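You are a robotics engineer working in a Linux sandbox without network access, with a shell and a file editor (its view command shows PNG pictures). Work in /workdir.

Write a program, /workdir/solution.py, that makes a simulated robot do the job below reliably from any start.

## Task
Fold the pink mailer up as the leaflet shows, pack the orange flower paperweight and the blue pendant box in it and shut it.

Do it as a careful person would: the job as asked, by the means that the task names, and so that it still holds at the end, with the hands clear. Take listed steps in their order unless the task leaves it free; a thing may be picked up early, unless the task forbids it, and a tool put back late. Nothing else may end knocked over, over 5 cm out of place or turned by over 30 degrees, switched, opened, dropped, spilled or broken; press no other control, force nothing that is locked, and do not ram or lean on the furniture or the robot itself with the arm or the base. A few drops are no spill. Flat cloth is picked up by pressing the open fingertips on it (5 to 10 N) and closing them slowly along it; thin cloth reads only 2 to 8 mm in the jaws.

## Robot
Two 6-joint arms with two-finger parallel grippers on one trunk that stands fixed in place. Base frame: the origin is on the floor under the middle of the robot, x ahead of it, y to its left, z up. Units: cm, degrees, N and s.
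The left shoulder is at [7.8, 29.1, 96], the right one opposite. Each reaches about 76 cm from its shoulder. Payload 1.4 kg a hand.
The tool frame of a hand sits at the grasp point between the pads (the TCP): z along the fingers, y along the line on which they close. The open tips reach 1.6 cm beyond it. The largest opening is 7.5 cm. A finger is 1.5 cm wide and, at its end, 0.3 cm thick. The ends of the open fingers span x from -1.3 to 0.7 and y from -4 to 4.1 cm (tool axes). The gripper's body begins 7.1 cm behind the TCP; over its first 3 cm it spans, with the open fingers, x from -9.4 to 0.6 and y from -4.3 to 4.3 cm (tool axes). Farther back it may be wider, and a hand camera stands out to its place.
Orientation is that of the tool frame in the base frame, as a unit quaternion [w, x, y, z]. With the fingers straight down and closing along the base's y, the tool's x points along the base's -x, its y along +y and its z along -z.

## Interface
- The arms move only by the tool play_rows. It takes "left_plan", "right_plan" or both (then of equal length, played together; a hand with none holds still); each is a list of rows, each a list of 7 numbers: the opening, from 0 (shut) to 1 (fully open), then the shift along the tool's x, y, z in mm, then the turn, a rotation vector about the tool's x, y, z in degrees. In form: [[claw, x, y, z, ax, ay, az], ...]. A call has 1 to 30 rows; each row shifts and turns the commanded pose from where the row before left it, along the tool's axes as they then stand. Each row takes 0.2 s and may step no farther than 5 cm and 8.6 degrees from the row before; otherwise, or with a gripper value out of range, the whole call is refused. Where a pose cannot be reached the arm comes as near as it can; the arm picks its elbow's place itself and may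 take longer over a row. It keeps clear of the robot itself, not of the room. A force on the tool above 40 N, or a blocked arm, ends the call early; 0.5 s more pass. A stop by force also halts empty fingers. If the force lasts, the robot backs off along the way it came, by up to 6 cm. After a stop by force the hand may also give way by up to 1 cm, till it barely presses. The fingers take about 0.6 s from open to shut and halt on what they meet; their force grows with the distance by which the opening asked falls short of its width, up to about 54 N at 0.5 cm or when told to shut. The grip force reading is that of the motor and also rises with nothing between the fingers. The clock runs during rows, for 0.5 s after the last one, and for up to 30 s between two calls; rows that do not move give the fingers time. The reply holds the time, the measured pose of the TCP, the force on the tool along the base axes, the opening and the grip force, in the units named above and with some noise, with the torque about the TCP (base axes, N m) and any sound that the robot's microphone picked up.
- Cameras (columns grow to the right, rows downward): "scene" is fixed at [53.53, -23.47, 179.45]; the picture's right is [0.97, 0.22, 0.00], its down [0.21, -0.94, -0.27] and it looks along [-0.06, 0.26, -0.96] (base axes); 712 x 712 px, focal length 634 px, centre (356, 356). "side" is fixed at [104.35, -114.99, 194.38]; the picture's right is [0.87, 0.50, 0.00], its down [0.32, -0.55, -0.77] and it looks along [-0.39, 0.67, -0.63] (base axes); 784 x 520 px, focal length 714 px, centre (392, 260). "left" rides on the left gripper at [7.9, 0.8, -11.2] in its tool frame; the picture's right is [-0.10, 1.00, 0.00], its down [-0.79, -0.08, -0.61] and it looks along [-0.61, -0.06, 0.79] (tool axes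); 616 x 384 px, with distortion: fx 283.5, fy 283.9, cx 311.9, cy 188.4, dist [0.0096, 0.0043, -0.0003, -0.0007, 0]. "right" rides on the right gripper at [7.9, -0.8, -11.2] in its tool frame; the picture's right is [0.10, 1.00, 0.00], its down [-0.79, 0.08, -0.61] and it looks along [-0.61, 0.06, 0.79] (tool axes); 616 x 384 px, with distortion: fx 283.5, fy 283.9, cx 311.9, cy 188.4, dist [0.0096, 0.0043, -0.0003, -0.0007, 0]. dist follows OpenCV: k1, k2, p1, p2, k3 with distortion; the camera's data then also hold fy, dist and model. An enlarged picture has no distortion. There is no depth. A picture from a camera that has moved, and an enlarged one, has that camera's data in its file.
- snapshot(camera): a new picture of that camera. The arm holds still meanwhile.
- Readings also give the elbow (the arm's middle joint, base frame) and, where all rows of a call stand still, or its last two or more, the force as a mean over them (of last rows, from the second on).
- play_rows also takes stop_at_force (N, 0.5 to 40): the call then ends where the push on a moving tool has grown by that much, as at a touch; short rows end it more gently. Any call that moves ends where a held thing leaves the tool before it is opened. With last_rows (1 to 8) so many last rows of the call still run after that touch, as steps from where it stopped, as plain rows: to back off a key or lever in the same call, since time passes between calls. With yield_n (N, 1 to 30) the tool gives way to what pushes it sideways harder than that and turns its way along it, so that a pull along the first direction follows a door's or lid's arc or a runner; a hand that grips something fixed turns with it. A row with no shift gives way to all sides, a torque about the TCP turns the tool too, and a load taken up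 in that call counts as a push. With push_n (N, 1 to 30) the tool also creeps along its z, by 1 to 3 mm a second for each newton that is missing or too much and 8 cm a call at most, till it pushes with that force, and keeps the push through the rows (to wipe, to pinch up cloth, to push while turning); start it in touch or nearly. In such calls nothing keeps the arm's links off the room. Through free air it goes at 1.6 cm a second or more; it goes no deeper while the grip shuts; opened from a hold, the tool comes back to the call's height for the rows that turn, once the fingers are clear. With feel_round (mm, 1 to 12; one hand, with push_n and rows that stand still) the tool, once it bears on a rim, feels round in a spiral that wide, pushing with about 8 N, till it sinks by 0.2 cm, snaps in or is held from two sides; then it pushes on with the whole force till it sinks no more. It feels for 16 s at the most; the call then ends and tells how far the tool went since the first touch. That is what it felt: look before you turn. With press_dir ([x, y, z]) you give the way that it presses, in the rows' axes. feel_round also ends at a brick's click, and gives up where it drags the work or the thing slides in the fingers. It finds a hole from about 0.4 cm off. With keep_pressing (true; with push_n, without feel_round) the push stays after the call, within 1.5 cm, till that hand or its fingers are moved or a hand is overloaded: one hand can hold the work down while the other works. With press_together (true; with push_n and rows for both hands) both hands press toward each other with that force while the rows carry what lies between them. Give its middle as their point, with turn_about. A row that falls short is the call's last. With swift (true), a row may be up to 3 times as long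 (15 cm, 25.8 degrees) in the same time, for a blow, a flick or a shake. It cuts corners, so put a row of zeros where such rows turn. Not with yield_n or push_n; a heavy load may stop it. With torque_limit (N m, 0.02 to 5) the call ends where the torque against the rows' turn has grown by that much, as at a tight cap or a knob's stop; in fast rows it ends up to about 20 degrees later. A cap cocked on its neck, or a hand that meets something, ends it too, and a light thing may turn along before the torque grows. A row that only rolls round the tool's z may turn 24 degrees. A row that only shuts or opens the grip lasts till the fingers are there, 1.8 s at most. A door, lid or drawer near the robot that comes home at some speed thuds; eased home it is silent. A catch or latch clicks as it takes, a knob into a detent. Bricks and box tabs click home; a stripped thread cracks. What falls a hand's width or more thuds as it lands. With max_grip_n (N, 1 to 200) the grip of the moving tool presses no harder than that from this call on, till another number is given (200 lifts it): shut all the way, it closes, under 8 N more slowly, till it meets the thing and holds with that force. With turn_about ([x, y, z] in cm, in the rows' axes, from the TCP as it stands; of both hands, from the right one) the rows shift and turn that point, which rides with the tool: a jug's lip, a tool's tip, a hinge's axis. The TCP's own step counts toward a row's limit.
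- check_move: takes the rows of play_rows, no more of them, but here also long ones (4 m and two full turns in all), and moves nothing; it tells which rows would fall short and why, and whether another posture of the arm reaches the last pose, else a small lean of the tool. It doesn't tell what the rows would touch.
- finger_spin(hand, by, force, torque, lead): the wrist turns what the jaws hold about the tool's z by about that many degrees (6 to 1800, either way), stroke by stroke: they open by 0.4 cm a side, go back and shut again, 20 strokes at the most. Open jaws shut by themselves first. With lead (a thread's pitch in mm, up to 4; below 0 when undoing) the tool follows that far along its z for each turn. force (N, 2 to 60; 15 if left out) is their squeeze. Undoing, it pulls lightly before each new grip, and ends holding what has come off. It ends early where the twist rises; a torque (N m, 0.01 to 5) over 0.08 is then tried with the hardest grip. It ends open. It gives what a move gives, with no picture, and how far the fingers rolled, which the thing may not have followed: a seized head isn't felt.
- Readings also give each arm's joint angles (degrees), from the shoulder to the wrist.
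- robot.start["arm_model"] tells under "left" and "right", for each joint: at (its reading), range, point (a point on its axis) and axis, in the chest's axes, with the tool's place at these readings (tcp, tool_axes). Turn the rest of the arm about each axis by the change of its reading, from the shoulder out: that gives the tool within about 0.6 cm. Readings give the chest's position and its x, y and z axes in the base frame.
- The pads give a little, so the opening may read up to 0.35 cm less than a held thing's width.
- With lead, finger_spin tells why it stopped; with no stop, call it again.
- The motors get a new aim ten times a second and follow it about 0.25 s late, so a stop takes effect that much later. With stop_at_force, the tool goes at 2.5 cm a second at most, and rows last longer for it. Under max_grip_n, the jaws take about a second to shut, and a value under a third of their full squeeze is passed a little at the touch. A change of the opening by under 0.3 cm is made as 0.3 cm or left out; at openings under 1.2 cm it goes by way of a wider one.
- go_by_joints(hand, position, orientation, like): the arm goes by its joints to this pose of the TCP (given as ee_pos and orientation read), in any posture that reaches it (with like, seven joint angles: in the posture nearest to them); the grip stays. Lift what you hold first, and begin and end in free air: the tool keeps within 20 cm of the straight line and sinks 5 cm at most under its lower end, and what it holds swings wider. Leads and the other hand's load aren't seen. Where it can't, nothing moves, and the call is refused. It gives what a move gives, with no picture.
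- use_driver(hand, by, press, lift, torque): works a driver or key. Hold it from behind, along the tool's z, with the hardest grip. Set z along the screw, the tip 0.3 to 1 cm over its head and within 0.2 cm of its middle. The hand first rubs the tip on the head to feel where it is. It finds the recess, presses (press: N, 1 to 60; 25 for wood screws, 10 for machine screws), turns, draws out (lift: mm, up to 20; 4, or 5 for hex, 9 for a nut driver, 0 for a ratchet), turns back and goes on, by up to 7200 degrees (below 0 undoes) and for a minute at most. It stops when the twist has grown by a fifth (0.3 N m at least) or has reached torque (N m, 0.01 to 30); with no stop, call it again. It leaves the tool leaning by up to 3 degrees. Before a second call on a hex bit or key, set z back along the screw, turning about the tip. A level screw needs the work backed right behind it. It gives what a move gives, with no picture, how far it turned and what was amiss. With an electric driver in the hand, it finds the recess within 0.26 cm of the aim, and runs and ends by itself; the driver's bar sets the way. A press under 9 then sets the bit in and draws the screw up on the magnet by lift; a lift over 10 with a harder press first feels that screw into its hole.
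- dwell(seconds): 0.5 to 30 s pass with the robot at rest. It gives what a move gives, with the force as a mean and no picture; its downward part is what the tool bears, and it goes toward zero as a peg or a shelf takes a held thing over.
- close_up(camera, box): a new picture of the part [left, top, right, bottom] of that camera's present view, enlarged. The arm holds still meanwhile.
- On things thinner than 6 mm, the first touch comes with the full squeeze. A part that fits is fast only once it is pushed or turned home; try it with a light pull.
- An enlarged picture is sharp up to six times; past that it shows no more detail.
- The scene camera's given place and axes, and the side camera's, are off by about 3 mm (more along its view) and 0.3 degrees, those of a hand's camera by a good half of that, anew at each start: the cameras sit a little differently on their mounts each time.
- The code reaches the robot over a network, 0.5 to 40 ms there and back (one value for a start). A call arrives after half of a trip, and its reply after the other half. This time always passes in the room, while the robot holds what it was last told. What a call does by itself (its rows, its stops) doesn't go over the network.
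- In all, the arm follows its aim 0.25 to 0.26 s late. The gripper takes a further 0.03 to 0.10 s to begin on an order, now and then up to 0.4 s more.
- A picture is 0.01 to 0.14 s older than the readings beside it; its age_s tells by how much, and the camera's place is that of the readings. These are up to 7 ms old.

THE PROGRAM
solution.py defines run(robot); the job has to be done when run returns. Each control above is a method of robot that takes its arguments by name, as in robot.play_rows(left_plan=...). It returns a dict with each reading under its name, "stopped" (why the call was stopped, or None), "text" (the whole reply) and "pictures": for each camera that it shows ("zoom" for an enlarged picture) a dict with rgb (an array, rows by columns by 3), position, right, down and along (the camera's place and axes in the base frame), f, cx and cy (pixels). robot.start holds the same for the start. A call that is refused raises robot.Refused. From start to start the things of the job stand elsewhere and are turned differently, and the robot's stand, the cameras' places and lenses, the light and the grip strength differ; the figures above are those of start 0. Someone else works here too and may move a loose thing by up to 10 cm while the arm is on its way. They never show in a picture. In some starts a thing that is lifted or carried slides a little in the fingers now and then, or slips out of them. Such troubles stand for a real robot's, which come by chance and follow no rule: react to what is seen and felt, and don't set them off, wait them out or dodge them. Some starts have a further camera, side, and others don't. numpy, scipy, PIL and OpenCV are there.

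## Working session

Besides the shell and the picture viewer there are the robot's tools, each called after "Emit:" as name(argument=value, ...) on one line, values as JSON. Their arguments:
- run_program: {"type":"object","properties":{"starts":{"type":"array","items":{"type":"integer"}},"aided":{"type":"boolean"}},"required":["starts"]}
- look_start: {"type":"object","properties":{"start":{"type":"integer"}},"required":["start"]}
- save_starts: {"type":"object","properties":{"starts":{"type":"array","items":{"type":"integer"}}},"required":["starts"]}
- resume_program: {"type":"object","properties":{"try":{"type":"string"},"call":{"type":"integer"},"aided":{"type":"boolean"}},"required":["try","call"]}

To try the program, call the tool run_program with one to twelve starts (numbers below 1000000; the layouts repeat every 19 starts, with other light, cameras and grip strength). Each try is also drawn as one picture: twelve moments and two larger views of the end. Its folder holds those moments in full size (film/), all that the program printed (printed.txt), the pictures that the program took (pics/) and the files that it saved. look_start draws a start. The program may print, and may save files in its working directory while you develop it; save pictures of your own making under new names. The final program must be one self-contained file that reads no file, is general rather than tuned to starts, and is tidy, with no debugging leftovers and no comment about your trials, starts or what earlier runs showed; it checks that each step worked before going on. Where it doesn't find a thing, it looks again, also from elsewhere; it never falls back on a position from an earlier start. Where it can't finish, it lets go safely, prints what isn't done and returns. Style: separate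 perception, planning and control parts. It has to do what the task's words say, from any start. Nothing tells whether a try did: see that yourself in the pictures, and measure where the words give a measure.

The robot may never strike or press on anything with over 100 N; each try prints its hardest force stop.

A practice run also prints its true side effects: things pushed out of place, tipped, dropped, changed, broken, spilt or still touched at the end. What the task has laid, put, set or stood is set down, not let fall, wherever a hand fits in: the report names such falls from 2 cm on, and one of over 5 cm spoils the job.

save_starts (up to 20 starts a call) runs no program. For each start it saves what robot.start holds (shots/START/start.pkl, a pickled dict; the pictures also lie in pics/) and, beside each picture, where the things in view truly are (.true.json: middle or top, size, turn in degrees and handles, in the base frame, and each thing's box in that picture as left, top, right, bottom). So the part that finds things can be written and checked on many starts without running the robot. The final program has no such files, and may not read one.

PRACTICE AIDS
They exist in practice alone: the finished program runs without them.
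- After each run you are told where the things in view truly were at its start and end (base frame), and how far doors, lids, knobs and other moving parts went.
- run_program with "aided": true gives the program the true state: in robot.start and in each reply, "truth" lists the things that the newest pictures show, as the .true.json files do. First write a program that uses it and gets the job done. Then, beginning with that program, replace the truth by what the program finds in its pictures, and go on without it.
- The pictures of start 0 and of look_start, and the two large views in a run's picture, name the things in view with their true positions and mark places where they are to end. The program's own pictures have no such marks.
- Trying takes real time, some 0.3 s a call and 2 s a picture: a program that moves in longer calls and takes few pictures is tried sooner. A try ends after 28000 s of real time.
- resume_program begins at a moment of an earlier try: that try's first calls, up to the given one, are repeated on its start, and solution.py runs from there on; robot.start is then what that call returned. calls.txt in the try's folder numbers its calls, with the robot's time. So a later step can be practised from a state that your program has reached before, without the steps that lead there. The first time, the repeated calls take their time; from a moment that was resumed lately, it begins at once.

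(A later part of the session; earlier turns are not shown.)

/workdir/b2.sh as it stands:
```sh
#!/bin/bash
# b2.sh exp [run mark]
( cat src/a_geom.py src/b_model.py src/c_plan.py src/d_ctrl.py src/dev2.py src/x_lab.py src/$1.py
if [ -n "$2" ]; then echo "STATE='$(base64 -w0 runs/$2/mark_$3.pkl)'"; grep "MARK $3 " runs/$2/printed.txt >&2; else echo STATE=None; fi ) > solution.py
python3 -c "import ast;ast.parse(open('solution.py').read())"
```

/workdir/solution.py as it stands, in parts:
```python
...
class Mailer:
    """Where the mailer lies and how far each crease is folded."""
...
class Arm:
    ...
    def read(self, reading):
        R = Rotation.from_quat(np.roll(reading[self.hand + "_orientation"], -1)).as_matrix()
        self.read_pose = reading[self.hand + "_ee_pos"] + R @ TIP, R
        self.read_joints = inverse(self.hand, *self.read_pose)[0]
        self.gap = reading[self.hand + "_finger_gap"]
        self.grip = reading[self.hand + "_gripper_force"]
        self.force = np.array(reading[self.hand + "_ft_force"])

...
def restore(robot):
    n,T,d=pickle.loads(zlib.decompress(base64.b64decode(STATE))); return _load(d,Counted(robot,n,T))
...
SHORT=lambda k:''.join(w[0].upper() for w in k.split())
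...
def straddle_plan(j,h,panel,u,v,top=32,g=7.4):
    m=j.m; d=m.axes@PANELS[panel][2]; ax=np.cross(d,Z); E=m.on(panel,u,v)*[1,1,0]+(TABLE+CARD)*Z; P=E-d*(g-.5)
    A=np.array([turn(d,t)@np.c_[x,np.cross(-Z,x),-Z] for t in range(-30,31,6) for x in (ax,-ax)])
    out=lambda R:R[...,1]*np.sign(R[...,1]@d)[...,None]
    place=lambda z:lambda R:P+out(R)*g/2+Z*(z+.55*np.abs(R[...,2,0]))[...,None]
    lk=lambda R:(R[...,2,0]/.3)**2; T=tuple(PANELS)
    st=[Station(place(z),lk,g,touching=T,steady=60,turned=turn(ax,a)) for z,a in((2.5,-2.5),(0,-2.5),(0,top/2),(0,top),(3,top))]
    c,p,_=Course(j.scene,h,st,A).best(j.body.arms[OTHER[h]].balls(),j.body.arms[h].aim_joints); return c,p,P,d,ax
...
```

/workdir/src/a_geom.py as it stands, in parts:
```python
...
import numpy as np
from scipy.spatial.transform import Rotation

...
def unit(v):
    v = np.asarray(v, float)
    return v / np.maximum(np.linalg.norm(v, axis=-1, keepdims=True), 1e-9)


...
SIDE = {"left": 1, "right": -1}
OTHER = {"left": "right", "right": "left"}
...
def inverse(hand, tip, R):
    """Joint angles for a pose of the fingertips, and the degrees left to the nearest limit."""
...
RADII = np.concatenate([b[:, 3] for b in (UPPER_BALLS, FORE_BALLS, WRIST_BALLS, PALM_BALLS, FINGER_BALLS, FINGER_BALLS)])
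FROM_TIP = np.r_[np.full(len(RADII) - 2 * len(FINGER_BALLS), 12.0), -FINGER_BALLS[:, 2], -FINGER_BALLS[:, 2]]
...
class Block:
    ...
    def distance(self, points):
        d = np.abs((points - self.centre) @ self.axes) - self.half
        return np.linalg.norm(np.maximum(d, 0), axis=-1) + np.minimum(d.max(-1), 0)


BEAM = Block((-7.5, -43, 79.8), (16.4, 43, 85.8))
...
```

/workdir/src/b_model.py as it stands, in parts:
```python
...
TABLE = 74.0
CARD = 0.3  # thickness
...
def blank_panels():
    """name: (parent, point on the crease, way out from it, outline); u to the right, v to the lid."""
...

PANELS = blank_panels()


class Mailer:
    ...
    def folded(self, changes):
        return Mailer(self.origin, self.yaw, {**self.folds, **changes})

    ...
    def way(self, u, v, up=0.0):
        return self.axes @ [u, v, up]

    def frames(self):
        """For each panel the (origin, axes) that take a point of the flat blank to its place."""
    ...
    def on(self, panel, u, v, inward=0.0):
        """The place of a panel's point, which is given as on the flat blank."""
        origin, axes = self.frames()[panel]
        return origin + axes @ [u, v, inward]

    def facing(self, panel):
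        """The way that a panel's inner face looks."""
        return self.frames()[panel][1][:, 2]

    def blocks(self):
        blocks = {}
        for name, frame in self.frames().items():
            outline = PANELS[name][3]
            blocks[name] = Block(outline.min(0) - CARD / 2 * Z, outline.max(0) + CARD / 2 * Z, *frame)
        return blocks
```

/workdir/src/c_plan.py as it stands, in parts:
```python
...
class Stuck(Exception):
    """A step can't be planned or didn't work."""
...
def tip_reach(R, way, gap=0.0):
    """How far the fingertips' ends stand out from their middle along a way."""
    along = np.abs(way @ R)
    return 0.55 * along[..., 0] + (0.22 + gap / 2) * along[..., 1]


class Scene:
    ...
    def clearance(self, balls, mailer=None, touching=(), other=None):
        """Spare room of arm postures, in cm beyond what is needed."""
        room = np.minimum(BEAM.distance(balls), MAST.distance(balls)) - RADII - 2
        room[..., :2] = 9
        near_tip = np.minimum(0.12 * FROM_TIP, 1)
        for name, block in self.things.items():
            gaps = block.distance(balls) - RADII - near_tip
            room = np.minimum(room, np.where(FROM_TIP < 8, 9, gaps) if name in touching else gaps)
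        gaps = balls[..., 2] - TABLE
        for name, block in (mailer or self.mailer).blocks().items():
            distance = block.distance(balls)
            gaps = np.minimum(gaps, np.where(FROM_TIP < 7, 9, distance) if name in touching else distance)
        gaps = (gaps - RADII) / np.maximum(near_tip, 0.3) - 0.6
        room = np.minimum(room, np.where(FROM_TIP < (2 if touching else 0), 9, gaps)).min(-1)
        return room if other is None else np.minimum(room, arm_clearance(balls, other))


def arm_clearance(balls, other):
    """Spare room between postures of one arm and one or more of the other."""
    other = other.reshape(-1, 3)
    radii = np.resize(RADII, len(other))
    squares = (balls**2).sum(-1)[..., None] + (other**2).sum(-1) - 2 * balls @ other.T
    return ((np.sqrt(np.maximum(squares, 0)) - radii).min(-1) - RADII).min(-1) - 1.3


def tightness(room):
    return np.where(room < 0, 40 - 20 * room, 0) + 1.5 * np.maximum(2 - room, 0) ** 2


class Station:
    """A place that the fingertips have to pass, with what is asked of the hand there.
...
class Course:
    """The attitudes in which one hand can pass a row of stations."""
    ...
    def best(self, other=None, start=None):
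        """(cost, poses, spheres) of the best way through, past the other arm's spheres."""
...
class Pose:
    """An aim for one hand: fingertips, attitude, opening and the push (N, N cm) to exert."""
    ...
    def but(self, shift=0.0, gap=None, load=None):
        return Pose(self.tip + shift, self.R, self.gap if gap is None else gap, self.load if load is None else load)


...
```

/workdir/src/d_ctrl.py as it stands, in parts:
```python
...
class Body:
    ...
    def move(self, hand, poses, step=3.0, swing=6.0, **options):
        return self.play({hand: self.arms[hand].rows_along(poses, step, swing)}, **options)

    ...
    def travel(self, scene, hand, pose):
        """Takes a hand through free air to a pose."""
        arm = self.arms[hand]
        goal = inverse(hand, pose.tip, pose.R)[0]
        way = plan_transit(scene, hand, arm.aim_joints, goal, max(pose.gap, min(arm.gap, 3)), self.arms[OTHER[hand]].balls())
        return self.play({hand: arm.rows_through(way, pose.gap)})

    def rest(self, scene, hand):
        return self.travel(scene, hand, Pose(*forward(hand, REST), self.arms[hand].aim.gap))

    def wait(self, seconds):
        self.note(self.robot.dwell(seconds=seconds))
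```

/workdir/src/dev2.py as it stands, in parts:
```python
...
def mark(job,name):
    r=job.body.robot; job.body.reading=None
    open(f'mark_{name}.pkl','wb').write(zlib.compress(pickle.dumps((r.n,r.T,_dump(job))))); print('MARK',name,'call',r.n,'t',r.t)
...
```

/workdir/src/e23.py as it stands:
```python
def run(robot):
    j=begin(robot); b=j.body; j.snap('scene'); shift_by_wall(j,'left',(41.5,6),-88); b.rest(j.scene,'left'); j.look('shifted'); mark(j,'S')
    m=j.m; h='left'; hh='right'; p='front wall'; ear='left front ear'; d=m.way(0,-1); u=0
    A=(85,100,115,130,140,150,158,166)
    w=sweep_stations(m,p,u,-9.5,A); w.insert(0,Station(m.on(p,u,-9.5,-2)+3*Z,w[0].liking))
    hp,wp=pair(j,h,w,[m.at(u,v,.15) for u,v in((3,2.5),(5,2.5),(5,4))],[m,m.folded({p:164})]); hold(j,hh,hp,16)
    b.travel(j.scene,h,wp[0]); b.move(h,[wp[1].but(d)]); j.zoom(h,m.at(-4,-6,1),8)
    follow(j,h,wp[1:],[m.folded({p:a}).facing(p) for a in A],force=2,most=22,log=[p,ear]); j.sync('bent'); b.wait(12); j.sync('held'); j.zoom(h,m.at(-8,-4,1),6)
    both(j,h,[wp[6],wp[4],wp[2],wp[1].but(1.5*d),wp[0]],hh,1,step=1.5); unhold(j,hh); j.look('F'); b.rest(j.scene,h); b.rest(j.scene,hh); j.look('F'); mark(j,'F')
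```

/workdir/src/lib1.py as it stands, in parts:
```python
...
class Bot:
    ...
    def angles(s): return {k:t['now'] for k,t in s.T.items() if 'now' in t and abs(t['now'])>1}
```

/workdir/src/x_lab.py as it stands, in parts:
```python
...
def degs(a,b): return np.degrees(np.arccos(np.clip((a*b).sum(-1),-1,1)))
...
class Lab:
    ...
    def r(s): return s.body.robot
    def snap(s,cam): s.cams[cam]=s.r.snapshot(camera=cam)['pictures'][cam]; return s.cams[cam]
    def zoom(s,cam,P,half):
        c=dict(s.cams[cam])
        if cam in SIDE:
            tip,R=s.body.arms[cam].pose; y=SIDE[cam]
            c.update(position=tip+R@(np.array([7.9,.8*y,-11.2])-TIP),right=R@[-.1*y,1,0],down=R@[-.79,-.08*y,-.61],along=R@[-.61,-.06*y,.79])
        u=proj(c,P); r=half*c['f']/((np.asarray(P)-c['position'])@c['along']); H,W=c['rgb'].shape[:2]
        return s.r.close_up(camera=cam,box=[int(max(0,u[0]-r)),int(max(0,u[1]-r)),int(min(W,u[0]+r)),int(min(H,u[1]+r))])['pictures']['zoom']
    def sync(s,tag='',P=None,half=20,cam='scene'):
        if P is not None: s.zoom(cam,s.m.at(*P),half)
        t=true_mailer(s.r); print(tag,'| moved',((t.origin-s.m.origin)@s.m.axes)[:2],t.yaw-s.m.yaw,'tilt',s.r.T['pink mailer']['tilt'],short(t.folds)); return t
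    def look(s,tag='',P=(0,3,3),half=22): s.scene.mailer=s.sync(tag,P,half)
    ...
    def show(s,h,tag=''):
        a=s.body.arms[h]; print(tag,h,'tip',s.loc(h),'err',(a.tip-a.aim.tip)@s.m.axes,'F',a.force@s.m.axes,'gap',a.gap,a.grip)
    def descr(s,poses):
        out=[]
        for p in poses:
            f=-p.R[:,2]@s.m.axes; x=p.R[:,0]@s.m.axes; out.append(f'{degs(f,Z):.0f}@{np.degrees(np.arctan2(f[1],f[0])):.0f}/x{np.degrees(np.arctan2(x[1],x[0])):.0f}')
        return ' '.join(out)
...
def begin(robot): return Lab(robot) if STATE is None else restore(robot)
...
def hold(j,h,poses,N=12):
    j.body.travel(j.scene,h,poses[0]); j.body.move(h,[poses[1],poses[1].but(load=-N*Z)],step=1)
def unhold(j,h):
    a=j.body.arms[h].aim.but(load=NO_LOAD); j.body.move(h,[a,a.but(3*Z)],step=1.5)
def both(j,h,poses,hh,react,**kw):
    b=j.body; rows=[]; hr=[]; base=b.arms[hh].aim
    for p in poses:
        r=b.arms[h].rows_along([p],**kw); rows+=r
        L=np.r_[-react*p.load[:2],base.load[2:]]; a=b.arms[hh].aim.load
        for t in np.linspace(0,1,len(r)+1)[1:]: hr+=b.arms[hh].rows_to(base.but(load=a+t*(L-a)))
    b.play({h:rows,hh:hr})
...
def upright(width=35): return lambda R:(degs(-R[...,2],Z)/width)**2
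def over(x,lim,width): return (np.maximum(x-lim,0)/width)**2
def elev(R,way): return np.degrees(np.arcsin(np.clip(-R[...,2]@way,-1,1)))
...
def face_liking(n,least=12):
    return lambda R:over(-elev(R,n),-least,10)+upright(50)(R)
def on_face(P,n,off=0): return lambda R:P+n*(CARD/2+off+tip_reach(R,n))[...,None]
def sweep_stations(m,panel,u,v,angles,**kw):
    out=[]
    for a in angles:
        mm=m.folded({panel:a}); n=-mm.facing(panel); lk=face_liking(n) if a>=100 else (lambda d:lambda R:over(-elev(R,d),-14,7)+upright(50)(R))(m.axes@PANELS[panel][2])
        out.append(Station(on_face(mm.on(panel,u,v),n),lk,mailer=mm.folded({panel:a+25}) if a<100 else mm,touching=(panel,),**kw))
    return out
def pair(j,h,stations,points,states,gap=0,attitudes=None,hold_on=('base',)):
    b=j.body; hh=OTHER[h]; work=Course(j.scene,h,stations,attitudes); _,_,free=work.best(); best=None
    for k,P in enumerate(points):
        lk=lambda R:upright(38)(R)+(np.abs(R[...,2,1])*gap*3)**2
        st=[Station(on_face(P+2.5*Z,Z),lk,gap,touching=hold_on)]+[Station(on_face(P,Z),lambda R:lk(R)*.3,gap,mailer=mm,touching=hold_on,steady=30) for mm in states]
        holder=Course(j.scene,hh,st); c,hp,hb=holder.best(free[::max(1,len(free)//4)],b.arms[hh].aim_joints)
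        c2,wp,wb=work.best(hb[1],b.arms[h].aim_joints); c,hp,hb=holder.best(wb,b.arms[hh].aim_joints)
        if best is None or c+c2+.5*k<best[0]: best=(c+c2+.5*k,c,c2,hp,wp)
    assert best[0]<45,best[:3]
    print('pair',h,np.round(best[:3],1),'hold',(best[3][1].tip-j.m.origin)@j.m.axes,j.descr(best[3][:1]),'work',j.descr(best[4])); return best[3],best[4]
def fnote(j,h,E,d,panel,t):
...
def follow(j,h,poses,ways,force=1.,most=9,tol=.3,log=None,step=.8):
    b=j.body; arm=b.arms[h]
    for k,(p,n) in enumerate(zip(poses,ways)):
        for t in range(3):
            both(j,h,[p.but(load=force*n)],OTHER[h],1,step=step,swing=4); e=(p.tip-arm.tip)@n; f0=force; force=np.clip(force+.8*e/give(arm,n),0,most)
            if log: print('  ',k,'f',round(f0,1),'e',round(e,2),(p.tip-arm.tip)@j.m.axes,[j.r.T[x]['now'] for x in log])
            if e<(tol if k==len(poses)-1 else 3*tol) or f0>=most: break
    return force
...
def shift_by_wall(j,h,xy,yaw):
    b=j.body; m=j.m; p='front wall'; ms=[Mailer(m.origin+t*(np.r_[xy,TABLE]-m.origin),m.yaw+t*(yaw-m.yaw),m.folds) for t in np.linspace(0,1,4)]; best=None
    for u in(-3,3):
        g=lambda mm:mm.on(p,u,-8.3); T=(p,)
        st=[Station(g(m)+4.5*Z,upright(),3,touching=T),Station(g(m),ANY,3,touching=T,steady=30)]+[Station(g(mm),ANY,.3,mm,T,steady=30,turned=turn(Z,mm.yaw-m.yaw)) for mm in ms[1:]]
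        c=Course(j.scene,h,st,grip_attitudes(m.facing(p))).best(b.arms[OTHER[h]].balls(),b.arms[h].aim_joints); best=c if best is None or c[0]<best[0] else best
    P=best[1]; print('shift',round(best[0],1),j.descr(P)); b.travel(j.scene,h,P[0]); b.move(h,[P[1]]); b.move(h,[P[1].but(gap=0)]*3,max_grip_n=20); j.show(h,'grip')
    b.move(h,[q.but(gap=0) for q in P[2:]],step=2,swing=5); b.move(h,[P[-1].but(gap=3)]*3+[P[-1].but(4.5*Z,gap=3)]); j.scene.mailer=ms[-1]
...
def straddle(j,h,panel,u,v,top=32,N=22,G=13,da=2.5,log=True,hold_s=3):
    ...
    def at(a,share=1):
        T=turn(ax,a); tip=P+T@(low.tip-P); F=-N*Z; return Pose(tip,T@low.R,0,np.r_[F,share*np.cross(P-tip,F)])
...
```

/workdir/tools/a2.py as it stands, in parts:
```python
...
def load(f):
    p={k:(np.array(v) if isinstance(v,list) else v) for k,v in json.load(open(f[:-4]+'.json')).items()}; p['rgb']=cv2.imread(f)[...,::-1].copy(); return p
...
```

Emit:
resume_program(try="038_start9", call=109, aided=true)

```text
start 9: the program ran to its end; ended at 239 s after 29 calls; force stops 0; side effects: none; picture: runs/039_start9/film.png
truly, at the start (base frame, cm): pink mailer middle [41.8, 21.4, 74.1], turned -86.0 degrees; orange flower paperweight middle [52.8, -17.4, 76.2], turned -56.0 degrees; pink mailer inside top [42.2, 21.4, 74.3], turned -86.0 degrees; blue pendant box middle [61.5, -11.5, 76.1], turned -51.0 degrees; pink mailer front wall middle [34.1, 20.8, 74.1], turned to 0.0 degrees (shut 90.0, open 0.0); pink mailer left front ear middle [33.4, 31.5, 74.1], turned to -0.0 degrees (shut 90.0, open 0.0); pink mailer right front ear middle [35.0, 10.1, 74.1], turned to -0.0 degrees (shut 90.0, open 0.0); pink mailer left outer wall middle [41.0, 32.8, 74.1], turned to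 -0.0 degrees (shut 90.0, open 0.0); pink mailer right outer wall middle [42.7, 9.9, 74.1], turned to -0.0 degrees (shut 90.0, open 0.0); pink mailer left wall top middle [40.8, 35.8, 74.1], turned to -0.0 degrees (shut 90.0, open 0.0); pink mailer back wall middle [49.6, 21.9, 74.1], turned to -0.0 degrees (shut 90.0, open 0.0); pink mailer left inner wall middle [40.6, 38.7, 74.1], turned to -0.0 degrees (shut 90.0, open 0.0); pink mailer right wall top middle [42.9, 6.9, 74.1], turned to -0.0 degrees (shut 90.0, open 0.0); pink mailer left back ear middle [48.7, 32.6, 74.1], turned to 0.0 degrees (shut 90.0, open 0.0); pink mailer right back ear middle [50.3, 11.2, 74.1], turned to 0.0 degrees (shut 90.0, open 0.0); pink mailer right inner wall middle [43.1, 4.0, 74.1], turned to -0.0 degrees (shut 90.0, open 0.0)
truly, at the end (base frame, cm): pink mailer middle [41.9, 6.8, 74.2], turned -86.0 degrees; orange flower paperweight middle [52.8, -17.4, 76.2], turned -56.0 degrees; pink mailer inside top [42.3, 6.8, 74.3], turned -86.0 degrees; blue pendant box middle [61.5, -11.5, 76.1], turned -51.0 degrees; pink mailer left front ear middle [34.7, 16.9, 76.4], turned to -19.5 degrees (shut 90.0, open 0.0); pink mailer left inner wall middle [40.8, 24.1, 74.3], turned to 2.9 degrees (shut 90.0, open 0.0); pink mailer left wall top middle [41.0, 21.2, 74.2], turned to 0.6 degrees (shut 90.0, open 0.0); pink mailer left outer wall middle [41.2, 18.3, 74.2], turned to 0.0 degrees (shut 90.0, open 0.0); pink mailer front wall middle [36.0, 6.4, 76.7], turned to 73.0 degrees (shut 90.0, open 0.0); pink mailer right inner wall middle [43.0, -10.5, 74.9], turned to 16.7 degrees (shut 90.0, open 0.0); pink mailer left back ear middle [48.9, 18.0, 74.2], turned to 0.2 degrees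 (shut 90.0, open 0.0); pink mailer right front ear middle [36.0, -4.2, 76.4], turned to -19.6 degrees (shut 90.0, open 0.0)
truly, parts that move: pink mailer front wall turns from 90 (shut) to 0 (open) degrees: 0 at the start, 0 to 149.5 on the way, 73 at the end; pink mailer left front ear turns from 90 (shut) to 0 (open) degrees: -0 at the start, -35.7 to -0 on the way, -19.5 at the end; pink mailer right front ear turns from 90 (shut) to 0 (open) degrees: -0 at the start, -35.7 to -0 on the way, -19.6 at the end; pink mailer left outer wall turns from 90 (shut) to 0 (open) degrees: -0 at the start, -0 to -0 on the way, 0 at the end; pink mailer right outer wall turns from 90 (shut) to 0 (open) degrees: -0 at the start, -0 to 0.1 on the way, 0.1 at the end; pink mailer left wall top turns from 90 (shut) to 0 (open) degrees: -0 at the start, -0 to 0.6 on the way, 0.6 at the end; pink mailer back wall turns from 90 (shut) to 0 (open) degrees: -0 at the start, -0 to 0.4 on the way, 0.2 at the end; pink mailer left inner wall turns from 90 (shut) to 0 (open) degrees: -0 at the start, -0 to 2.9 on the way, 2.9 at the end
shift 0.5 11@-90/x-180 11@-90/x-180 11@-93/x177 11@-97/x173 11@-100/x170
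grip left tip [ 2.92 -6.15  3.08] err [-0.08 -0.39 -0.16] F [-2.62 -2.2   3.4 ] gap 0.28 17.0
shifted | moved [-0.79  0.43] 2.0 tilt 0 FW=78 RFE=-20 RIW=17 LFE=-20 LIW=3
MARK S call 117 t 0
pair left [10.8  9.   1.3] hold [5.   2.5  0.62] 56@11/x-68 work 16@-90/x-90 16@-90/x-90 8@-90/x-90 8@-90/x-90 8@-90/x-90 8@-90/x-90 8@-90/x-90 8@-90/x-90 8@-90/x-90
   0 f 2 e -0.68 [ 0.28 -0.66 -0.15] [95.0, -19.8]
   1 f 1.3 e -1.7 [-0.37 -1.77 -0.25] [79.3, -19.8]
   2 f 0.0 e -0.12 [-0.08 -0.11  0.06] [78.9, -19.8]
   3 f 0.0 e 0.02 [-0.03 -0.03 -0.07] [78.9, -19.8]
   4 f 0.0 e 0.06 [-0.03  0.05 -0.04] [78.9, -19.8]
   5 f 0.2 e 0.04 [-0.04  0.07 -0.  ] [78.9, -19.8]
   6 f 0.3 e 0.14 [-0.07  0.11 -0.11] [78.9, -19.8]
   7 f 0.8 e -0.03 [-0.    0.1   0.06] [78.9, -19.8]
bent | moved [0. 0.] 0.0 tilt 0 FW=79 RFE=-20 RIW=17 LFE=-20 LIW=3
held | moved [0. 0.] 0.0 tilt 0 FW=79 RFE=-20 RIW=17 LFE=-20 LIW=3
F | moved [0. 0.] 0.0 tilt 0 FW=73 RFE=-20 RIW=17 LFE=-20 LIW=3
F | moved [0. 0.] 0.0 tilt 0 FW=73 RFE=-20 RIW=17 LFE=-20 LIW=3
MARK F call 138 t 0
```

```bash
cd /workdir
sed -i "s/ shift_by_wall(j,'left',(41.5,6),-88); b.rest(j.scene,'left'); j.look('shifted'); mark(j,'S')//; s/u=0$/u=-2.5/; s/-9.5,A/-9.3,A/" src/e23.py && ./b2.sh e23 039_start9 S
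```

```text
MARK S call 117 t 0
```

Emit:
resume_program(try="039_start9", call=117, aided=true)

```text
start 9: the program ran to its end; ended at 241 s after 24 calls; force stops 0; side effects: none; picture: runs/040_start9/film.png
truly, at the start (base frame, cm): pink mailer middle [41.8, 21.4, 74.1], turned -86.0 degrees; orange flower paperweight middle [52.8, -17.4, 76.2], turned -56.0 degrees; pink mailer inside top [42.2, 21.4, 74.3], turned -86.0 degrees; blue pendant box middle [61.5, -11.5, 76.1], turned -51.0 degrees; pink mailer front wall middle [34.1, 20.8, 74.1], turned to 0.0 degrees (shut 90.0, open 0.0); pink mailer left front ear middle [33.4, 31.5, 74.1], turned to -0.0 degrees (shut 90.0, open 0.0); pink mailer right front ear middle [35.0, 10.1, 74.1], turned to -0.0 degrees (shut 90.0, open 0.0); pink mailer left outer wall middle [41.0, 32.8, 74.1], turned to -0.0 degrees (shut 90.0, open 0.0); pink mailer right outer wall middle [42.7, 9.9, 74.1], turned to -0.0 degrees (shut 90.0, open 0.0); pink mailer left wall top middle [40.8, 35.8, 74.1], turned to -0.0 degrees (shut 90.0, open 0.0); pink mailer back wall middle [49.6, 21.9, 74.1], turned to -0.0 degrees (shut 90.0, open 0.0); pink mailer left inner wall middle [40.6, 38.7, 74.1], turned to -0.0 degrees (shut 90.0, open 0.0); pink mailer right wall top middle [42.9, 6.9, 74.1], turned to -0.0 degrees (shut 90.0, open 0.0); pink mailer left back ear middle [48.7, 32.6, 74.1], turned to 0.0 degrees (shut 90.0, open 0.0); pink mailer right back ear middle [50.3, 11.2, 74.1], turned to 0.0 degrees (shut 90.0, open 0.0); pink mailer right inner wall middle [43.1, 4.0, 74.1], turned to -0.0 degrees (shut 90.0, open 0.0)
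truly, at the end (base frame, cm): pink mailer middle [42.0, 6.8, 74.2], turned -86.0 degrees; orange flower paperweight middle [52.8, -17.4, 76.2], turned -56.0 degrees; pink mailer inside top [42.4, 6.8, 74.3], turned -86.0 degrees; blue pendant box middle [61.5, -11.6, 76.1], turned -51.0 degrees; pink mailer left front ear middle [34.9, 16.5, 76.8], turned to -44.1 degrees (shut 90.0, open 0.0); pink mailer left inner wall middle [40.9, 24.1, 74.3], turned to 2.9 degrees (shut 90.0, open 0.0); pink mailer left wall top middle [41.0, 21.2, 74.2], turned to 0.6 degrees (shut 90.0, open 0.0); pink mailer left outer wall middle [41.2, 18.3, 74.2], turned to 0.0 degrees (shut 90.0, open 0.0); pink mailer front wall middle [37.1, 6.5, 76.8], turned to 96.1 degrees (shut 90.0, open 0.0); pink mailer right inner wall middle [43.0, -10.5, 74.9], turned to 16.7 degrees (shut 90.0, open 0.0); pink mailer left back ear middle [48.9, 18.0, 74.2], turned to 0.2 degrees (shut 90.0, open 0.0); pink mailer right front ear middle [36.2, -3.7, 76.8], turned to -44.1 degrees (shut 90.0, open 0.0)
truly, parts that move: pink mailer front wall turns from 90 (shut) to 0 (open) degrees: 0 at the start, 0 to 160.5 on the way, 96.1 at the end; pink mailer left front ear turns from 90 (shut) to 0 (open) degrees: -0 at the start, -77.2 to -0 on the way, -44.1 at the end; pink mailer right front ear turns from 90 (shut) to 0 (open) degrees: -0 at the start, -77.2 to -0 on the way, -44.1 at the end; pink mailer left outer wall turns from 90 (shut) to 0 (open) degrees: -0 at the start, -0 to -0 on the way, 0 at the end; pink mailer right outer wall turns from 90 (shut) to 0 (open) degrees: -0 at the start, -0 to 0.1 on the way, 0 at the end; pink mailer left wall top turns from 90 (shut) to 0 (open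) degrees: -0 at the start, -0 to 0.6 on the way, 0.6 at the end; pink mailer back wall turns from 90 (shut) to 0 (open) degrees: -0 at the start, -0 to 0.4 on the way, 0.1 at the end; pink mailer left inner wall turns from 90 (shut) to 0 (open) degrees: -0 at the start, -0 to 2.9 on the way, 2.9 at the end
pair left [3.5 1.6 1.4] hold [5.   2.5  0.39] 24@-0/x-90 work 16@-90/x-59 16@-90/x-59 8@-90/x-60 8@-90/x-60 8@-90/x-60 8@-90/x-60 8@-90/x-60 8@-90/x-60 8@-90/x-60
   0 f 2 e -0.5 [ 0.45 -0.5  -0.06] [94.2, -19.8]
   1 f 1.5 e -0.79 [-0.15 -0.82 -0.08] [110.8, -19.8]
   2 f 0.6 e 0.3 [-0.08  0.32 -0.01] [111.9, -19.8]
   3 f 1.1 e 0.61 [-0.03  0.76 -0.05] [122.4, -19.8]
   4 f 2.2 e 0.43 [-0.03  0.65 -0.01] [134.1, -19.8]
   5 f 3.3 e 0.43 [-0.05  0.71 -0.09] [143.1, -21.4]
   6 f 4.7 e 0.74 [-0.03  0.91 -0.44] [145.7, -26.7]
   7 f 7.5 e 0.97 [-0.    1.01 -0.75] [149.5, -37.6]
   7 f 11.5 e 0.37 [ 0.02  0.76 -0.2 ] [157.6, -64.3]
   7 f 13.0 e 0.21 [ 0.04  0.69 -0.05] [159.7, -73.5]
bent | moved [0. 0.] 0.0 tilt 0 FW=160 RFE=-74 RIW=17 LFE=-74 LIW=3
held | moved [0. 0.] 0.0 tilt 0 FW=160 RFE=-77 RIW=17 LFE=-77 LIW=3
F | moved [0.01 0.1 ] 0.0 tilt 0 FW=96 RFE=-44 RIW=17 LFE=-44 LIW=3
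F | moved [0. 0.] 0.0 tilt 0 FW=96 RFE=-44 RIW=17 LFE=-44 LIW=3
MARK F call 141 t 0
```

```bash
cd /workdir
cat >> src/x_lab.py <<'EOF'
def k1_stations(m,s,angles):
    w=('left' if s<0 else 'right')+' lid wing'; d=m.way(s,0); T=(w,'lid'); K='back wall'
    lk=lambda mm:lambda R:over(elev(R,mm.facing('lid')),38,5)+(degs(-R[...,2],unit(d+.8*Z))/30)**2+(R[:,:,0]@d/.5)**2
    low=lambda u,z:lambda R:m.at(s*u,16.3)+Z*(z+tip_reach(R,Z))[:,None]
    out=[Station(low(13.5,2.5),lk(m),touching=T),Station(low(13.2,.15),lk(m),touching=T,steady=20),Station(low(10.3,.15),lk(m),mailer=m.folded({w:60}),touching=T,steady=20)]
    for a in angles:
        mm=m.folded({K:a}); out.append(Station(on_face(mm.on(w,s*10.2,16.3),-mm.facing(w)),lk(mm),mailer=mm,touching=T))
    return out
def k2_stations(m,u,angles):
    K='back wall'; out=[]
    for a in angles:
        mm=m.folded({K:a}); n=-mm.facing(K); v=np.interp(a,[90,130],[14.5,10]); out.append(Station(on_face(mm.on(K,u,v),n),face_liking(n,8),mailer=mm,touching=(K,'lid')))
    return out
EOF
cat > src/e24.py <<'EOF'
def run(robot):
    j=begin(robot); b=j.body; j.snap('scene'); h='left'; hh='right'; K='back wall'
    straddle(j,h,'left lid wing',-12.08,16.5,N=26,G=20,top=42,log=False); j.look('W',(-8,14,1),10); b.rest(j.scene,h); mark(j,'W')
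    m=j.m; A=(12,25,45,65,85,105,120)
    hp,wp=pair(j,h,k1_stations(m,-1,A),[m.at(u,v,.15) for u,v in((0,-1),(2,-2),(4,-2))],[m,m.folded({K:120})]); hold(j,hh,hp,18)
    b.travel(j.scene,h,wp[0]); b.move(h,wp[1:3],step=.6); j.show(h); j.zoom('scene',m.at(-4,10,4),14)
    follow(j,h,wp[3:],[m.folded({K:a}).facing(K) for a in A],force=1.5,most=3,log=[K,'lid','left lid wing'],step=1.5); j.sync('bent'); b.wait(5)
    both(j,h,[wp[8],wp[7],wp[6],wp[6].but(m.way(-5,0,2))],hh,1,step=1.5); unhold(j,hh); j.look('K'); b.rest(j.scene,h); b.rest(j.scene,hh); j.look('K'); mark(j,'K')
EOF
./b2.sh e24 040_start9 F
```

```text
MARK F call 141 t 0
```

Emit:
resume_program(try="040_start9", call=141, aided=true)

```text
start 9: the program crashed; ended at 241 s after 1 calls; force stops 0; side effects: none; picture: runs/041_start9/film.png
truly, at the start (base frame, cm): pink mailer middle [41.8, 21.4, 74.1], turned -86.0 degrees; orange flower paperweight middle [52.8, -17.4, 76.2], turned -56.0 degrees; pink mailer inside top [42.2, 21.4, 74.3], turned -86.0 degrees; blue pendant box middle [61.5, -11.5, 76.1], turned -51.0 degrees; pink mailer front wall middle [34.1, 20.8, 74.1], turned to 0.0 degrees (shut 90.0, open 0.0); pink mailer left front ear middle [33.4, 31.5, 74.1], turned to -0.0 degrees (shut 90.0, open 0.0); pink mailer right front ear middle [35.0, 10.1, 74.1], turned to -0.0 degrees (shut 90.0, open 0.0); pink mailer left outer wall middle [41.0, 32.8, 74.1], turned to -0.0 degrees (shut 90.0, open 0.0); pink mailer right outer wall middle [42.7, 9.9, 74.1], turned to -0.0 degrees (shut 90.0, open 0.0); pink mailer left wall top middle [40.8, 35.8, 74.1], turned to -0.0 degrees (shut 90.0, open 0.0); pink mailer back wall middle [49.6, 21.9, 74.1], turned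 to -0.0 degrees (shut 90.0, open 0.0); pink mailer left inner wall middle [40.6, 38.7, 74.1], turned to -0.0 degrees (shut 90.0, open 0.0); pink mailer right wall top middle [42.9, 6.9, 74.1], turned to -0.0 degrees (shut 90.0, open 0.0); pink mailer left back ear middle [48.7, 32.6, 74.1], turned to 0.0 degrees (shut 90.0, open 0.0); pink mailer right back ear middle [50.3, 11.2, 74.1], turned to 0.0 degrees (shut 90.0, open 0.0); pink mailer right inner wall middle [43.1, 4.0, 74.1], turned to -0.0 degrees (shut 90.0, open 0.0)
truly, at the end (base frame, cm): pink mailer middle [42.0, 6.8, 74.2], turned -86.0 degrees; orange flower paperweight middle [52.8, -17.4, 76.2], turned -56.0 degrees; pink mailer inside top [42.4, 6.8, 74.3], turned -86.0 degrees; blue pendant box middle [61.5, -11.6, 76.1], turned -51.0 degrees; pink mailer left front ear middle [34.9, 16.5, 76.8], turned to -44.1 degrees (shut 90.0, open 0.0); pink mailer left inner wall middle [40.9, 24.1, 74.3], turned to 2.9 degrees (shut 90.0, open 0.0); pink mailer left wall top middle [41.0, 21.2, 74.2], turned to 0.6 degrees (shut 90.0, open 0.0); pink mailer left outer wall middle [41.2, 18.3, 74.2], turned to 0.0 degrees (shut 90.0, open 0.0); pink mailer front wall middle [37.1, 6.5, 76.8], turned to 96.1 degrees (shut 90.0, open 0.0); pink mailer right inner wall middle [43.0, -10.5, 74.9], turned to 16.7 degrees (shut 90.0, open 0.0); pink mailer left back ear middle [48.9, 18.0, 74.2], turned to 0.2 degrees (shut 90.0, open 0.0); pink mailer right front ear middle [36.2, -3.7, 76.8], turned to -44.1 degrees (shut 90.0, open 0.0)
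truly, parts that move: pink mailer front wall turns from 90 (shut) to 0 (open) degrees: 0 at the start, 0 to 160.5 on the way, 96.1 at the end; pink mailer left front ear turns from 90 (shut) to 0 (open) degrees: -0 at the start, -77.2 to -0 on the way, -44.1 at the end; pink mailer right front ear turns from 90 (shut) to 0 (open) degrees: -0 at the start, -77.2 to -0 on the way, -44.1 at the end; pink mailer left outer wall turns from 90 (shut) to 0 (open) degrees: -0 at the start, -0 to -0 on the way, 0 at the end; pink mailer right outer wall turns from 90 (shut) to 0 (open) degrees: -0 at the start, -0 to 0.1 on the way, 0 at the end; pink mailer left wall top turns from 90 (shut) to 0 (open) degrees: -0 at the start, -0 to 0.6 on the way, 0.6 at the end; pink mailer back wall turns from 90 (shut) to 0 (open) degrees: -0 at the start, -0 to 0.2 on the way, 0.1 at the end; pink mailer left inner wall turns from 90 (shut) to 0 (open) degrees: -0 at the start, -0 to 2.9 on the way, 2.9 at the end
straddle left lid wing left 163.8 30@-94/x-89 50@-41/x-111
Traceback (most recent call last):
  File "solution.py", line 835, in run
    straddle(j,h,'left lid wing',-12.08,16.5,N=26,G=20,top=42,log=False); j.look('W',(-8,14,1),10); b.rest(j.scene,h); mark(j,'W')
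    ~~~~~~~~^^^^^^^^^^^^^^^^^^^^^^^^^^^^^^^^^^^^^^^^^^^^^^^^^^^^^^^^^^^^
  File "solution.py", line 808, in straddle
    b=j.body; arm=b.arms[h]; c,wp,P,d,ax=straddle_plan(j,h,panel,u,v,top); print('straddle',panel,h,round(c,1),j.descr(wp[1:4:2])); assert c<40
                                                                                                                                           ^^^^
AssertionError
```

```bash
cd /workdir && cat > tools/off.py <<'EOF'
"""offline: exec solution.py with a kinematic stand-in robot"""
import pickle,sys,numpy as np,time,os
os.chdir('/tmp'); G={'__name__':'sol'}
import types; mod=types.ModuleType('sol'); sys.modules['sol']=mod; G=mod.__dict__
exec(compile(open('/workdir/solution.py').read(),'solution.py','exec'),G)
class Fake:
    Refused=RuntimeError
    def __init__(s): s.start=pickle.load(open('/workdir/shots/9/start.pkl','rb')); s.start['truth']=[]
    def __getattr__(s,n):
        def f(**kw):
            for h in('left','right'):
                if h+'_plan' in kw: assert 0<len(kw[h+'_plan'])<=30
            return {'stopped':None,'text':'','pictures':{**s.start['pictures'],'zoom':s.start['pictures']['scene']}}
        return f
def play(self,plans,**o):
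    for h in plans:
        a=self.arms[h]; a.read_joints=a.aim_joints-a.offset; a.read_pose=G['forward'](h,a.read_joints)
    return True
G['Body'].play=play
if __name__=='__main__':
    t=time.time(); G['run'](Fake()); print('cpu',round(time.time()-t,1))
EOF
cat > /tmp/scan1.py <<'EOF'
import sys,io,contextlib; sys.path.insert(0,'/workdir/tools')
from off import *; globals().update(G)
j=restore(Fake()); m0=j.m
def pc(*a,**k):
    try:
        with contextlib.redirect_stdout(io.StringIO()) as f: pair(*a,**k)
        return float(f.getvalue().split('[')[1].split()[0])
    except AssertionError as e: return 99
for yaw in(-90,-70,-50):
  for x in(35,41):
    row=[]
    for y in(0,8):
        m=j.scene.mailer=Mailer((x,y),yaw,m0.folds); t=time.time()
        row.append('(%d,%d,%d) wing %.0f k1 %.0f k2 %.0f'%(x,y,yaw,straddle_plan(j,'left','left lid wing',-12.08,16.5,40)[0],
          pc(j,'left',k1_stations(m,-1,(12,45,85,120)),[m.at(u,v,.15) for u,v in((0,-1),(4,-2))],[m,m.folded({'back wall':120})]),
          pc(j,'left',k2_stations(m,0,(70,90,120,150)),[m.at(u,v,.15) for u,v in((8.3,-2),(9.6,-2))],[m.folded({'back wall':a}) for a in(120,150)],hold_on=('base','right outer wall'))))
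    print(' | '.join(row),round(time.time()-t,1))
EOF
python3 /tmp/scan1.py
```

```text
(35,0,-90) wing 65 k1 99 k2 99 | (35,8,-90) wing 8 k1 99 k2 99 2.8
(41,0,-90) wing 565 k1 99 k2 99 | (41,8,-90) wing 17 k1 99 k2 99 2.9
(35,0,-70) wing 122 k1 99 k2 99 | (35,8,-70) wing 8 k1 99 k2 99 2.8
(41,0,-70) wing 4766 k1 99 k2 99 | (41,8,-70) wing 22 k1 99 k2 99 2.9
(35,0,-50) wing 76 k1 99 k2 99 | (35,8,-50) wing 12 k1 99 k2 99 2.9
(41,0,-50) wing 239 k1 99 k2 99 | (41,8,-50) wing 4615 k1 99 k2 99 2.8
```

```bash
cd /workdir && cat >> src/x_lab.py <<'EOF'
def why(j,h,stations,attitudes=None,other=None):
    c=Course(j.scene,h,stations,attitudes); names=['up']*4+['fore']*7+['wrist']*4+['palm']*11+['cam']*4+['fing']*30
    for s,(cost,q,tips,R,balls) in zip(stations,c.options):
        if other is not None: cost=cost+tightness(arm_clearance(balls,other))
        k=cost.argmin(); R=s.turned@R[k]; mm=s.mailer or j.m; D={n:b.distance(balls[k])-RADII for n,b in {**mm.blocks(),'beam':BEAM}.items()}; D['table']=balls[k][:,2]-TABLE-RADII
        D={n:np.where(FROM_TIP<(7 if n in s.touching else 2),9,d) for n,d in D.items()}; n=min(D,key=lambda n:D[n].min())
        print('   cost %.0f like %.1f spare %.0f room %.1f'%(cost[k],s.liking(R[None])[0],inverse(h,tips[k],R)[1],j.scene.clearance(balls[k],s.mailer,s.touching)),n,names[D[n].argmin()],'%.1f'%D[n].min(),j.descr([Pose(tips[k],R,0)]),'' if other is None else 'other %.1f'%arm_clearance(balls[k],other))
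EOF
./b2.sh e24 040_start9 F; cat > /tmp/scan2.py <<'EOF'
import sys,io,contextlib; sys.path.insert(0,'/workdir/tools')
from off import *; globals().update(G)
j=restore(Fake()); m0=j.m
m=j.scene.mailer=Mailer((38,9),-70,{**m0.folds,'left lid wing':17})
why(j,'left',k1_stations(m,-1,(12,45,85,120)))
print(); why(j,'left',k2_stations(m,0,(70,90,120,150)))
for P in ((0,-1),(4,-2),(8.3,-2),(9.6,-2)):
  print(P); why(j,'right',[Station(on_face(m.at(*P,.15),Z),upright(38),mailer=m.folded({'back wall':a}),touching=('base','right outer wall')) for a in(90,120,150)])
EOF
python3 /tmp/scan2.py
```

```text
   cost 0 like 0.0 spare 26 room 2.8 table fing 3.3 56@180/x-90 
   cost 1 like 0.7 spare 26 room 1.8 table fing 1.3 48@180/x-90 
   cost 1 like 0.7 spare 26 room 1.8 table fing 1.3 48@180/x-90 
   cost 0 like 0.0 spare 27 room 2.9 table fing 3.4 56@180/x-90 
   cost 0 like 0.0 spare 30 room 2.7 left lid wing fing 3.0 48@180/x-90 
   cost 0 like 0.0 spare 38 room 2.7 left lid wing fing 3.0 48@180/x-90 
   cost 0 like 0.0 spare 38 room 4.3 left lid wing fing 4.4 48@180/x-90 

   cost 3 like 1.6 spare 15 room 1.3 lid fing 1.8 64@150/x-106 
   cost 1 like 0.2 spare 18 room 1.4 tuck flap fing 1.6 24@135/x-93 
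   cost 0 like 0.0 spare 19 room 1.8 lid palm 2.4 8@90/x-150 
   cost 0 like 0.0 spare 26 room 4.3 base fing 4.6 0@0/x-180 
(0, -1)
   cost 48 like 0.2 spare 23 room -0.1 front wall fing 0.4 16@-60/x1 
   cost 84 like 1.1 spare 34 room -1.3 front wall fing -0.5 40@-75/x3 
   cost 82 like 0.2 spare 14 room -1.2 lid fing -0.2 16@30/x30 
(4, -2)
   cost 54 like 0.7 spare 18 room -0.3 right lid wing wrist 0.3 32@18/x177 
   cost 83 like 1.6 spare 40 room -1.3 right lid wing palm -0.7 48@-39/x-26 
   cost 83 like 0.2 spare 24 room -1.3 lid fing -0.3 16@-90/x-90 
(8.3, -2)
   cost 1 like 0.4 spare 19 room 1.3 table fing 1.7 24@-0/x180 
   cost 48 like 1.6 spare 35 room -0.0 right inner wall palm 0.6 48@-26/x-119 
   cost 83 like 0.2 spare 27 room -1.3 right lid wing fing -0.3 16@-90/x-90 
(9.6, -2)
   cost 0 like 0.4 spare 31 room 2.0 table fing 1.8 24@-23/x-148 
   cost 4 like 1.6 spare 39 room 0.8 right inner wall palm 1.4 48@-39/x-123 
   cost 63 like 1.6 spare 30 room -0.6 right lid wing fing 0.0 48@-13/x-115 MARK F call 141 t 0
```

```bash
cd /workdir
python3 - <<'EOF'
import re
s=open('src/b_model.py').read()
a=s.index('    def blocks(self):')
s=s[:a]+'''    def distances(self, points):
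        """For each panel, how far points are from it."""
        distances = {}
        for name, (origin, axes) in self.frames().items():
            local = (points - origin) @ axes
            beside = (local[..., :2] @ PANEL_SIDES[name][:, :2].T + PANEL_SIDES[name][:, 2]).max(-1)
            distances[name] = np.hypot(np.maximum(beside, 0), local[..., 2]) - CARD / 2
        return distances
'''
s=s.replace('PANELS = blank_panels()\n','PANELS = blank_panels()\nPANEL_SIDES = {name: ConvexHull(panel[3][:, :2]).equations for name, panel in PANELS.items()}\n')
open('src/b_model.py','w').write(s)
s=open('src/a_geom.py').read().replace('from scipy.spatial.transform','from scipy.spatial import ConvexHull\nfrom scipy.spatial.transform'); open('src/a_geom.py','w').write(s)
s=open('src/c_plan.py').read().replace('''        for name, block in (mailer or self.mailer).blocks().items():
            distance = block.distance(balls)
''','''        for name, distance in (mailer or self.mailer).distances(balls).items():
'''); open('src/c_plan.py','w').write(s)
s=open('src/x_lab.py').read().replace("D={n:b.distance(balls[k])-RADII for n,b in {**mm.blocks(),'beam':BEAM}.items()}","D={n:d-RADII for n,d in {**mm.distances(balls[k]),'beam':BEAM.distance(balls[k])}.items()}")
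s=s.replace("    assert best[0]<45,best[:3]\n","    if best[0]>=45: print(np.round(best[:3],1)); why(j,h,stations,attitudes,best[5][1]); print('   holder'); why(j,hh,best[6]); raise Stuck('pair')\n").replace("best=(c+c2+.5*k,c,c2,hp,wp)","best=(c+c2+.5*k,c,c2,hp,wp,hb,st)")
s+='''
def ear_stations(m,ear,angles):
    s=1 if 'right' in ear else -1; sv=1 if 'back' in ear else -1; out=[]; T=(ear,)
    for a in angles:
        mm=m.folded({ear:a}); n=-mm.facing(ear); o=mm.frames()[ear][1]@[s,0,0]
        lk=lambda R,n=n,o=o:np.minimum(over(-elev(R,n),-10,8),.5+over(-elev(R,n),25,6)+over(-elev(R,o),-35,6))+upright(50)(R)
        out.append(Station(on_face(mm.on(ear,s*11.7,sv*7.5),n),lk,mailer=mm,touching=T))
    f=out[0]; n=-m.folded({ear:angles[0]}).facing(ear)
    return [Station(lambda R,k=k:f.place(R)+1.2*n-k*R[...,2],f.liking,mailer=m,touching=T if k==0 else (),steady=20) for k in(5,0)]+out
def sweep(j,h,stations,points,states,panel,angles,first,N=18,force=1.5,most=4,wait=10,back=None,log=(),**kw):
    b=j.body; hh=OTHER[h]; m=j.m; hp,wp=pair(j,h,stations,points,states,**kw); hold(j,hh,hp,N)
    b.travel(j.scene,h,wp[0]); b.move(h,wp[1:first],step=.8)
    f=follow(j,h,wp[first:],[m.folded({panel:a}).facing(panel) for a in angles],force=force,most=most,log=list(log),step=1.2); print('  f',round(f,1),j.r.T[panel]['now']); b.wait(wait)
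    k=min(range(len(angles)),key=lambda i:abs(angles[i]-back)); P=wp[first+k:][::-1][1:]; e=P[-1]
    both(j,h,P+[e.but(-.5*m.folded({panel:angles[k]}).facing(panel)-5*e.R[:,2])],hh,1,step=1.5); unhold(j,hh)
    j.scene.mailer=m.folded({panel:.58*angles[-1]}); b.rest(j.scene,h); b.rest(j.scene,hh); j.look(SHORT(panel))
def do_F(j,h='left',top=151,u=-2.5):
    m=j.m; p='front wall'; a0=m.folds[p]; d=m.way(0,-1)
    if a0>65:
        A=(a0+5,100,115,130,140,top); w=sweep_stations(m,p,u,-9.3,A); w=[Station(m.on(p,u,-9.3,-2)+z*Z,w[0].liking) for z in(3,0)]+w; first=2
    else:
        A=(25,45,70,90,110,125,138,top); lk=lambda R:over(-elev(R,d),-38,5)+upright(60)(R)+(R[:,:,0]@d/.4)**2; first=3
        w=[Station(lambda R,v=v,z=z:m.at(u,v)+Z*(z+tip_reach(R,Z))[:,None],lk,touching=(p,)) for v,z in((-12.5,3),(-11.8,.15),(-9.3,.15))]+sweep_stations(m,p,u,-9.3,A); w[3].liking=lk
    s=SIDE[h]; sweep(j,h,w,[m.at(s*a,v,.15) for a,v in((1,2.5),(3,2.5),(5,2.5))],[m,m.folded({p:top})],p,A,first,most=14,back=75)
def do_K(j,h='left',top=97):
    m=j.m; K='back wall'; A=(12,28,45,62,80,top); s=SIDE[h]
    sweep(j,h,k1_stations(m,-s,A),[m.at(s*u,v,.15) for u,v in((1,0),(3,-1),(5,-1))],[m,m.folded({K:top})],K,A,3,most=3,back=45)
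def do_ear(j,ear,top=152):
    m=j.m; h=ear.split()[0]; a0=m.folds[ear]; A=list(np.linspace(a0,top,int((top-a0)/24)+2)); s=SIDE[h]
    sweep(j,h,ear_stations(m,ear,A),[m.at(s*u,v,.15) for u,v in((2,0),(4,0),(6,0))],[m],ear,A,2,force=1,most=4,back=70)
'''
open('src/x_lab.py','w').write(s)
EOF
cat > src/e24.py <<'EOF'
def run(robot):
    j=begin(robot); b=j.body; j.snap('scene'); h='left'; hh='right'
    shift_by_wall(j,'left',(39,9),-82); b.rest(j.scene,'left'); j.look('shifted')
    straddle(j,h,'left lid wing',-12.08,16.5,N=26,G=20,top=40,log=False); j.look('W',(-8,14,1),10)
    straddle(j,h,'left inner wall',-19.88,0,N=26,G=20,top=42,log=False); b.rest(j.scene,h); j.look('L'); mark(j,'W')
    do_F(j); mark(j,'F'); do_K(j); mark(j,'K')
    for e in('left front ear','right front ear','left back ear','right back ear'): do_ear(j,e); mark(j,SHORT(e))
EOF
./b2.sh e24 039_start9 S; python3 tools/off.py 2>&1 | cut -c1-220 | tail -40
```

```text
shift 0.5 12@-90/x180 12@-90/x180 12@-89/x-179 12@-87/x-177 12@-86/x-176
grip left tip [-3.   -5.82  3.23] err [-0.  0. -0.] F [ 0.12 -1.11 -4.  ] gap 2.98 0.0
shifted | moved [2.58 2.57] -4.0 tilt 0 FW=78 RFE=-20 RIW=17 LFE=-20 LIW=3
straddle left lid wing left 129.0 30@-94/x-89 48@-42/x-110
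Traceback (most recent call last):
  File "/workdir/tools/off.py", line 21, in <module>
    t=time.time(); G['run'](Fake()); print('cpu',round(time.time()-t,1))
                   ~~~~~~~~^^^^^^^^
  File "solution.py", line 876, in run
    straddle(j,h,'left lid wing',-12.08,16.5,N=26,G=20,top=40,log=False); j.look('W',(-8,14,1),10)
    ~~~~~~~~^^^^^^^^^^^^^^^^^^^^^^^^^^^^^^^^^^^^^^^^^^^^^^^^^^^^^^^^^^^^
  File "solution.py", line 811, in straddle
    b=j.body; arm=b.arms[h]; c,wp,P,d,ax=straddle_plan(j,h,panel,u,v,top); print('straddle',panel,h,round(c,1),j.descr(wp[1:4:2])); assert c<40
                                                                                                                                           ^^^^
AssertionErrorMARK S call 117 t 0
```

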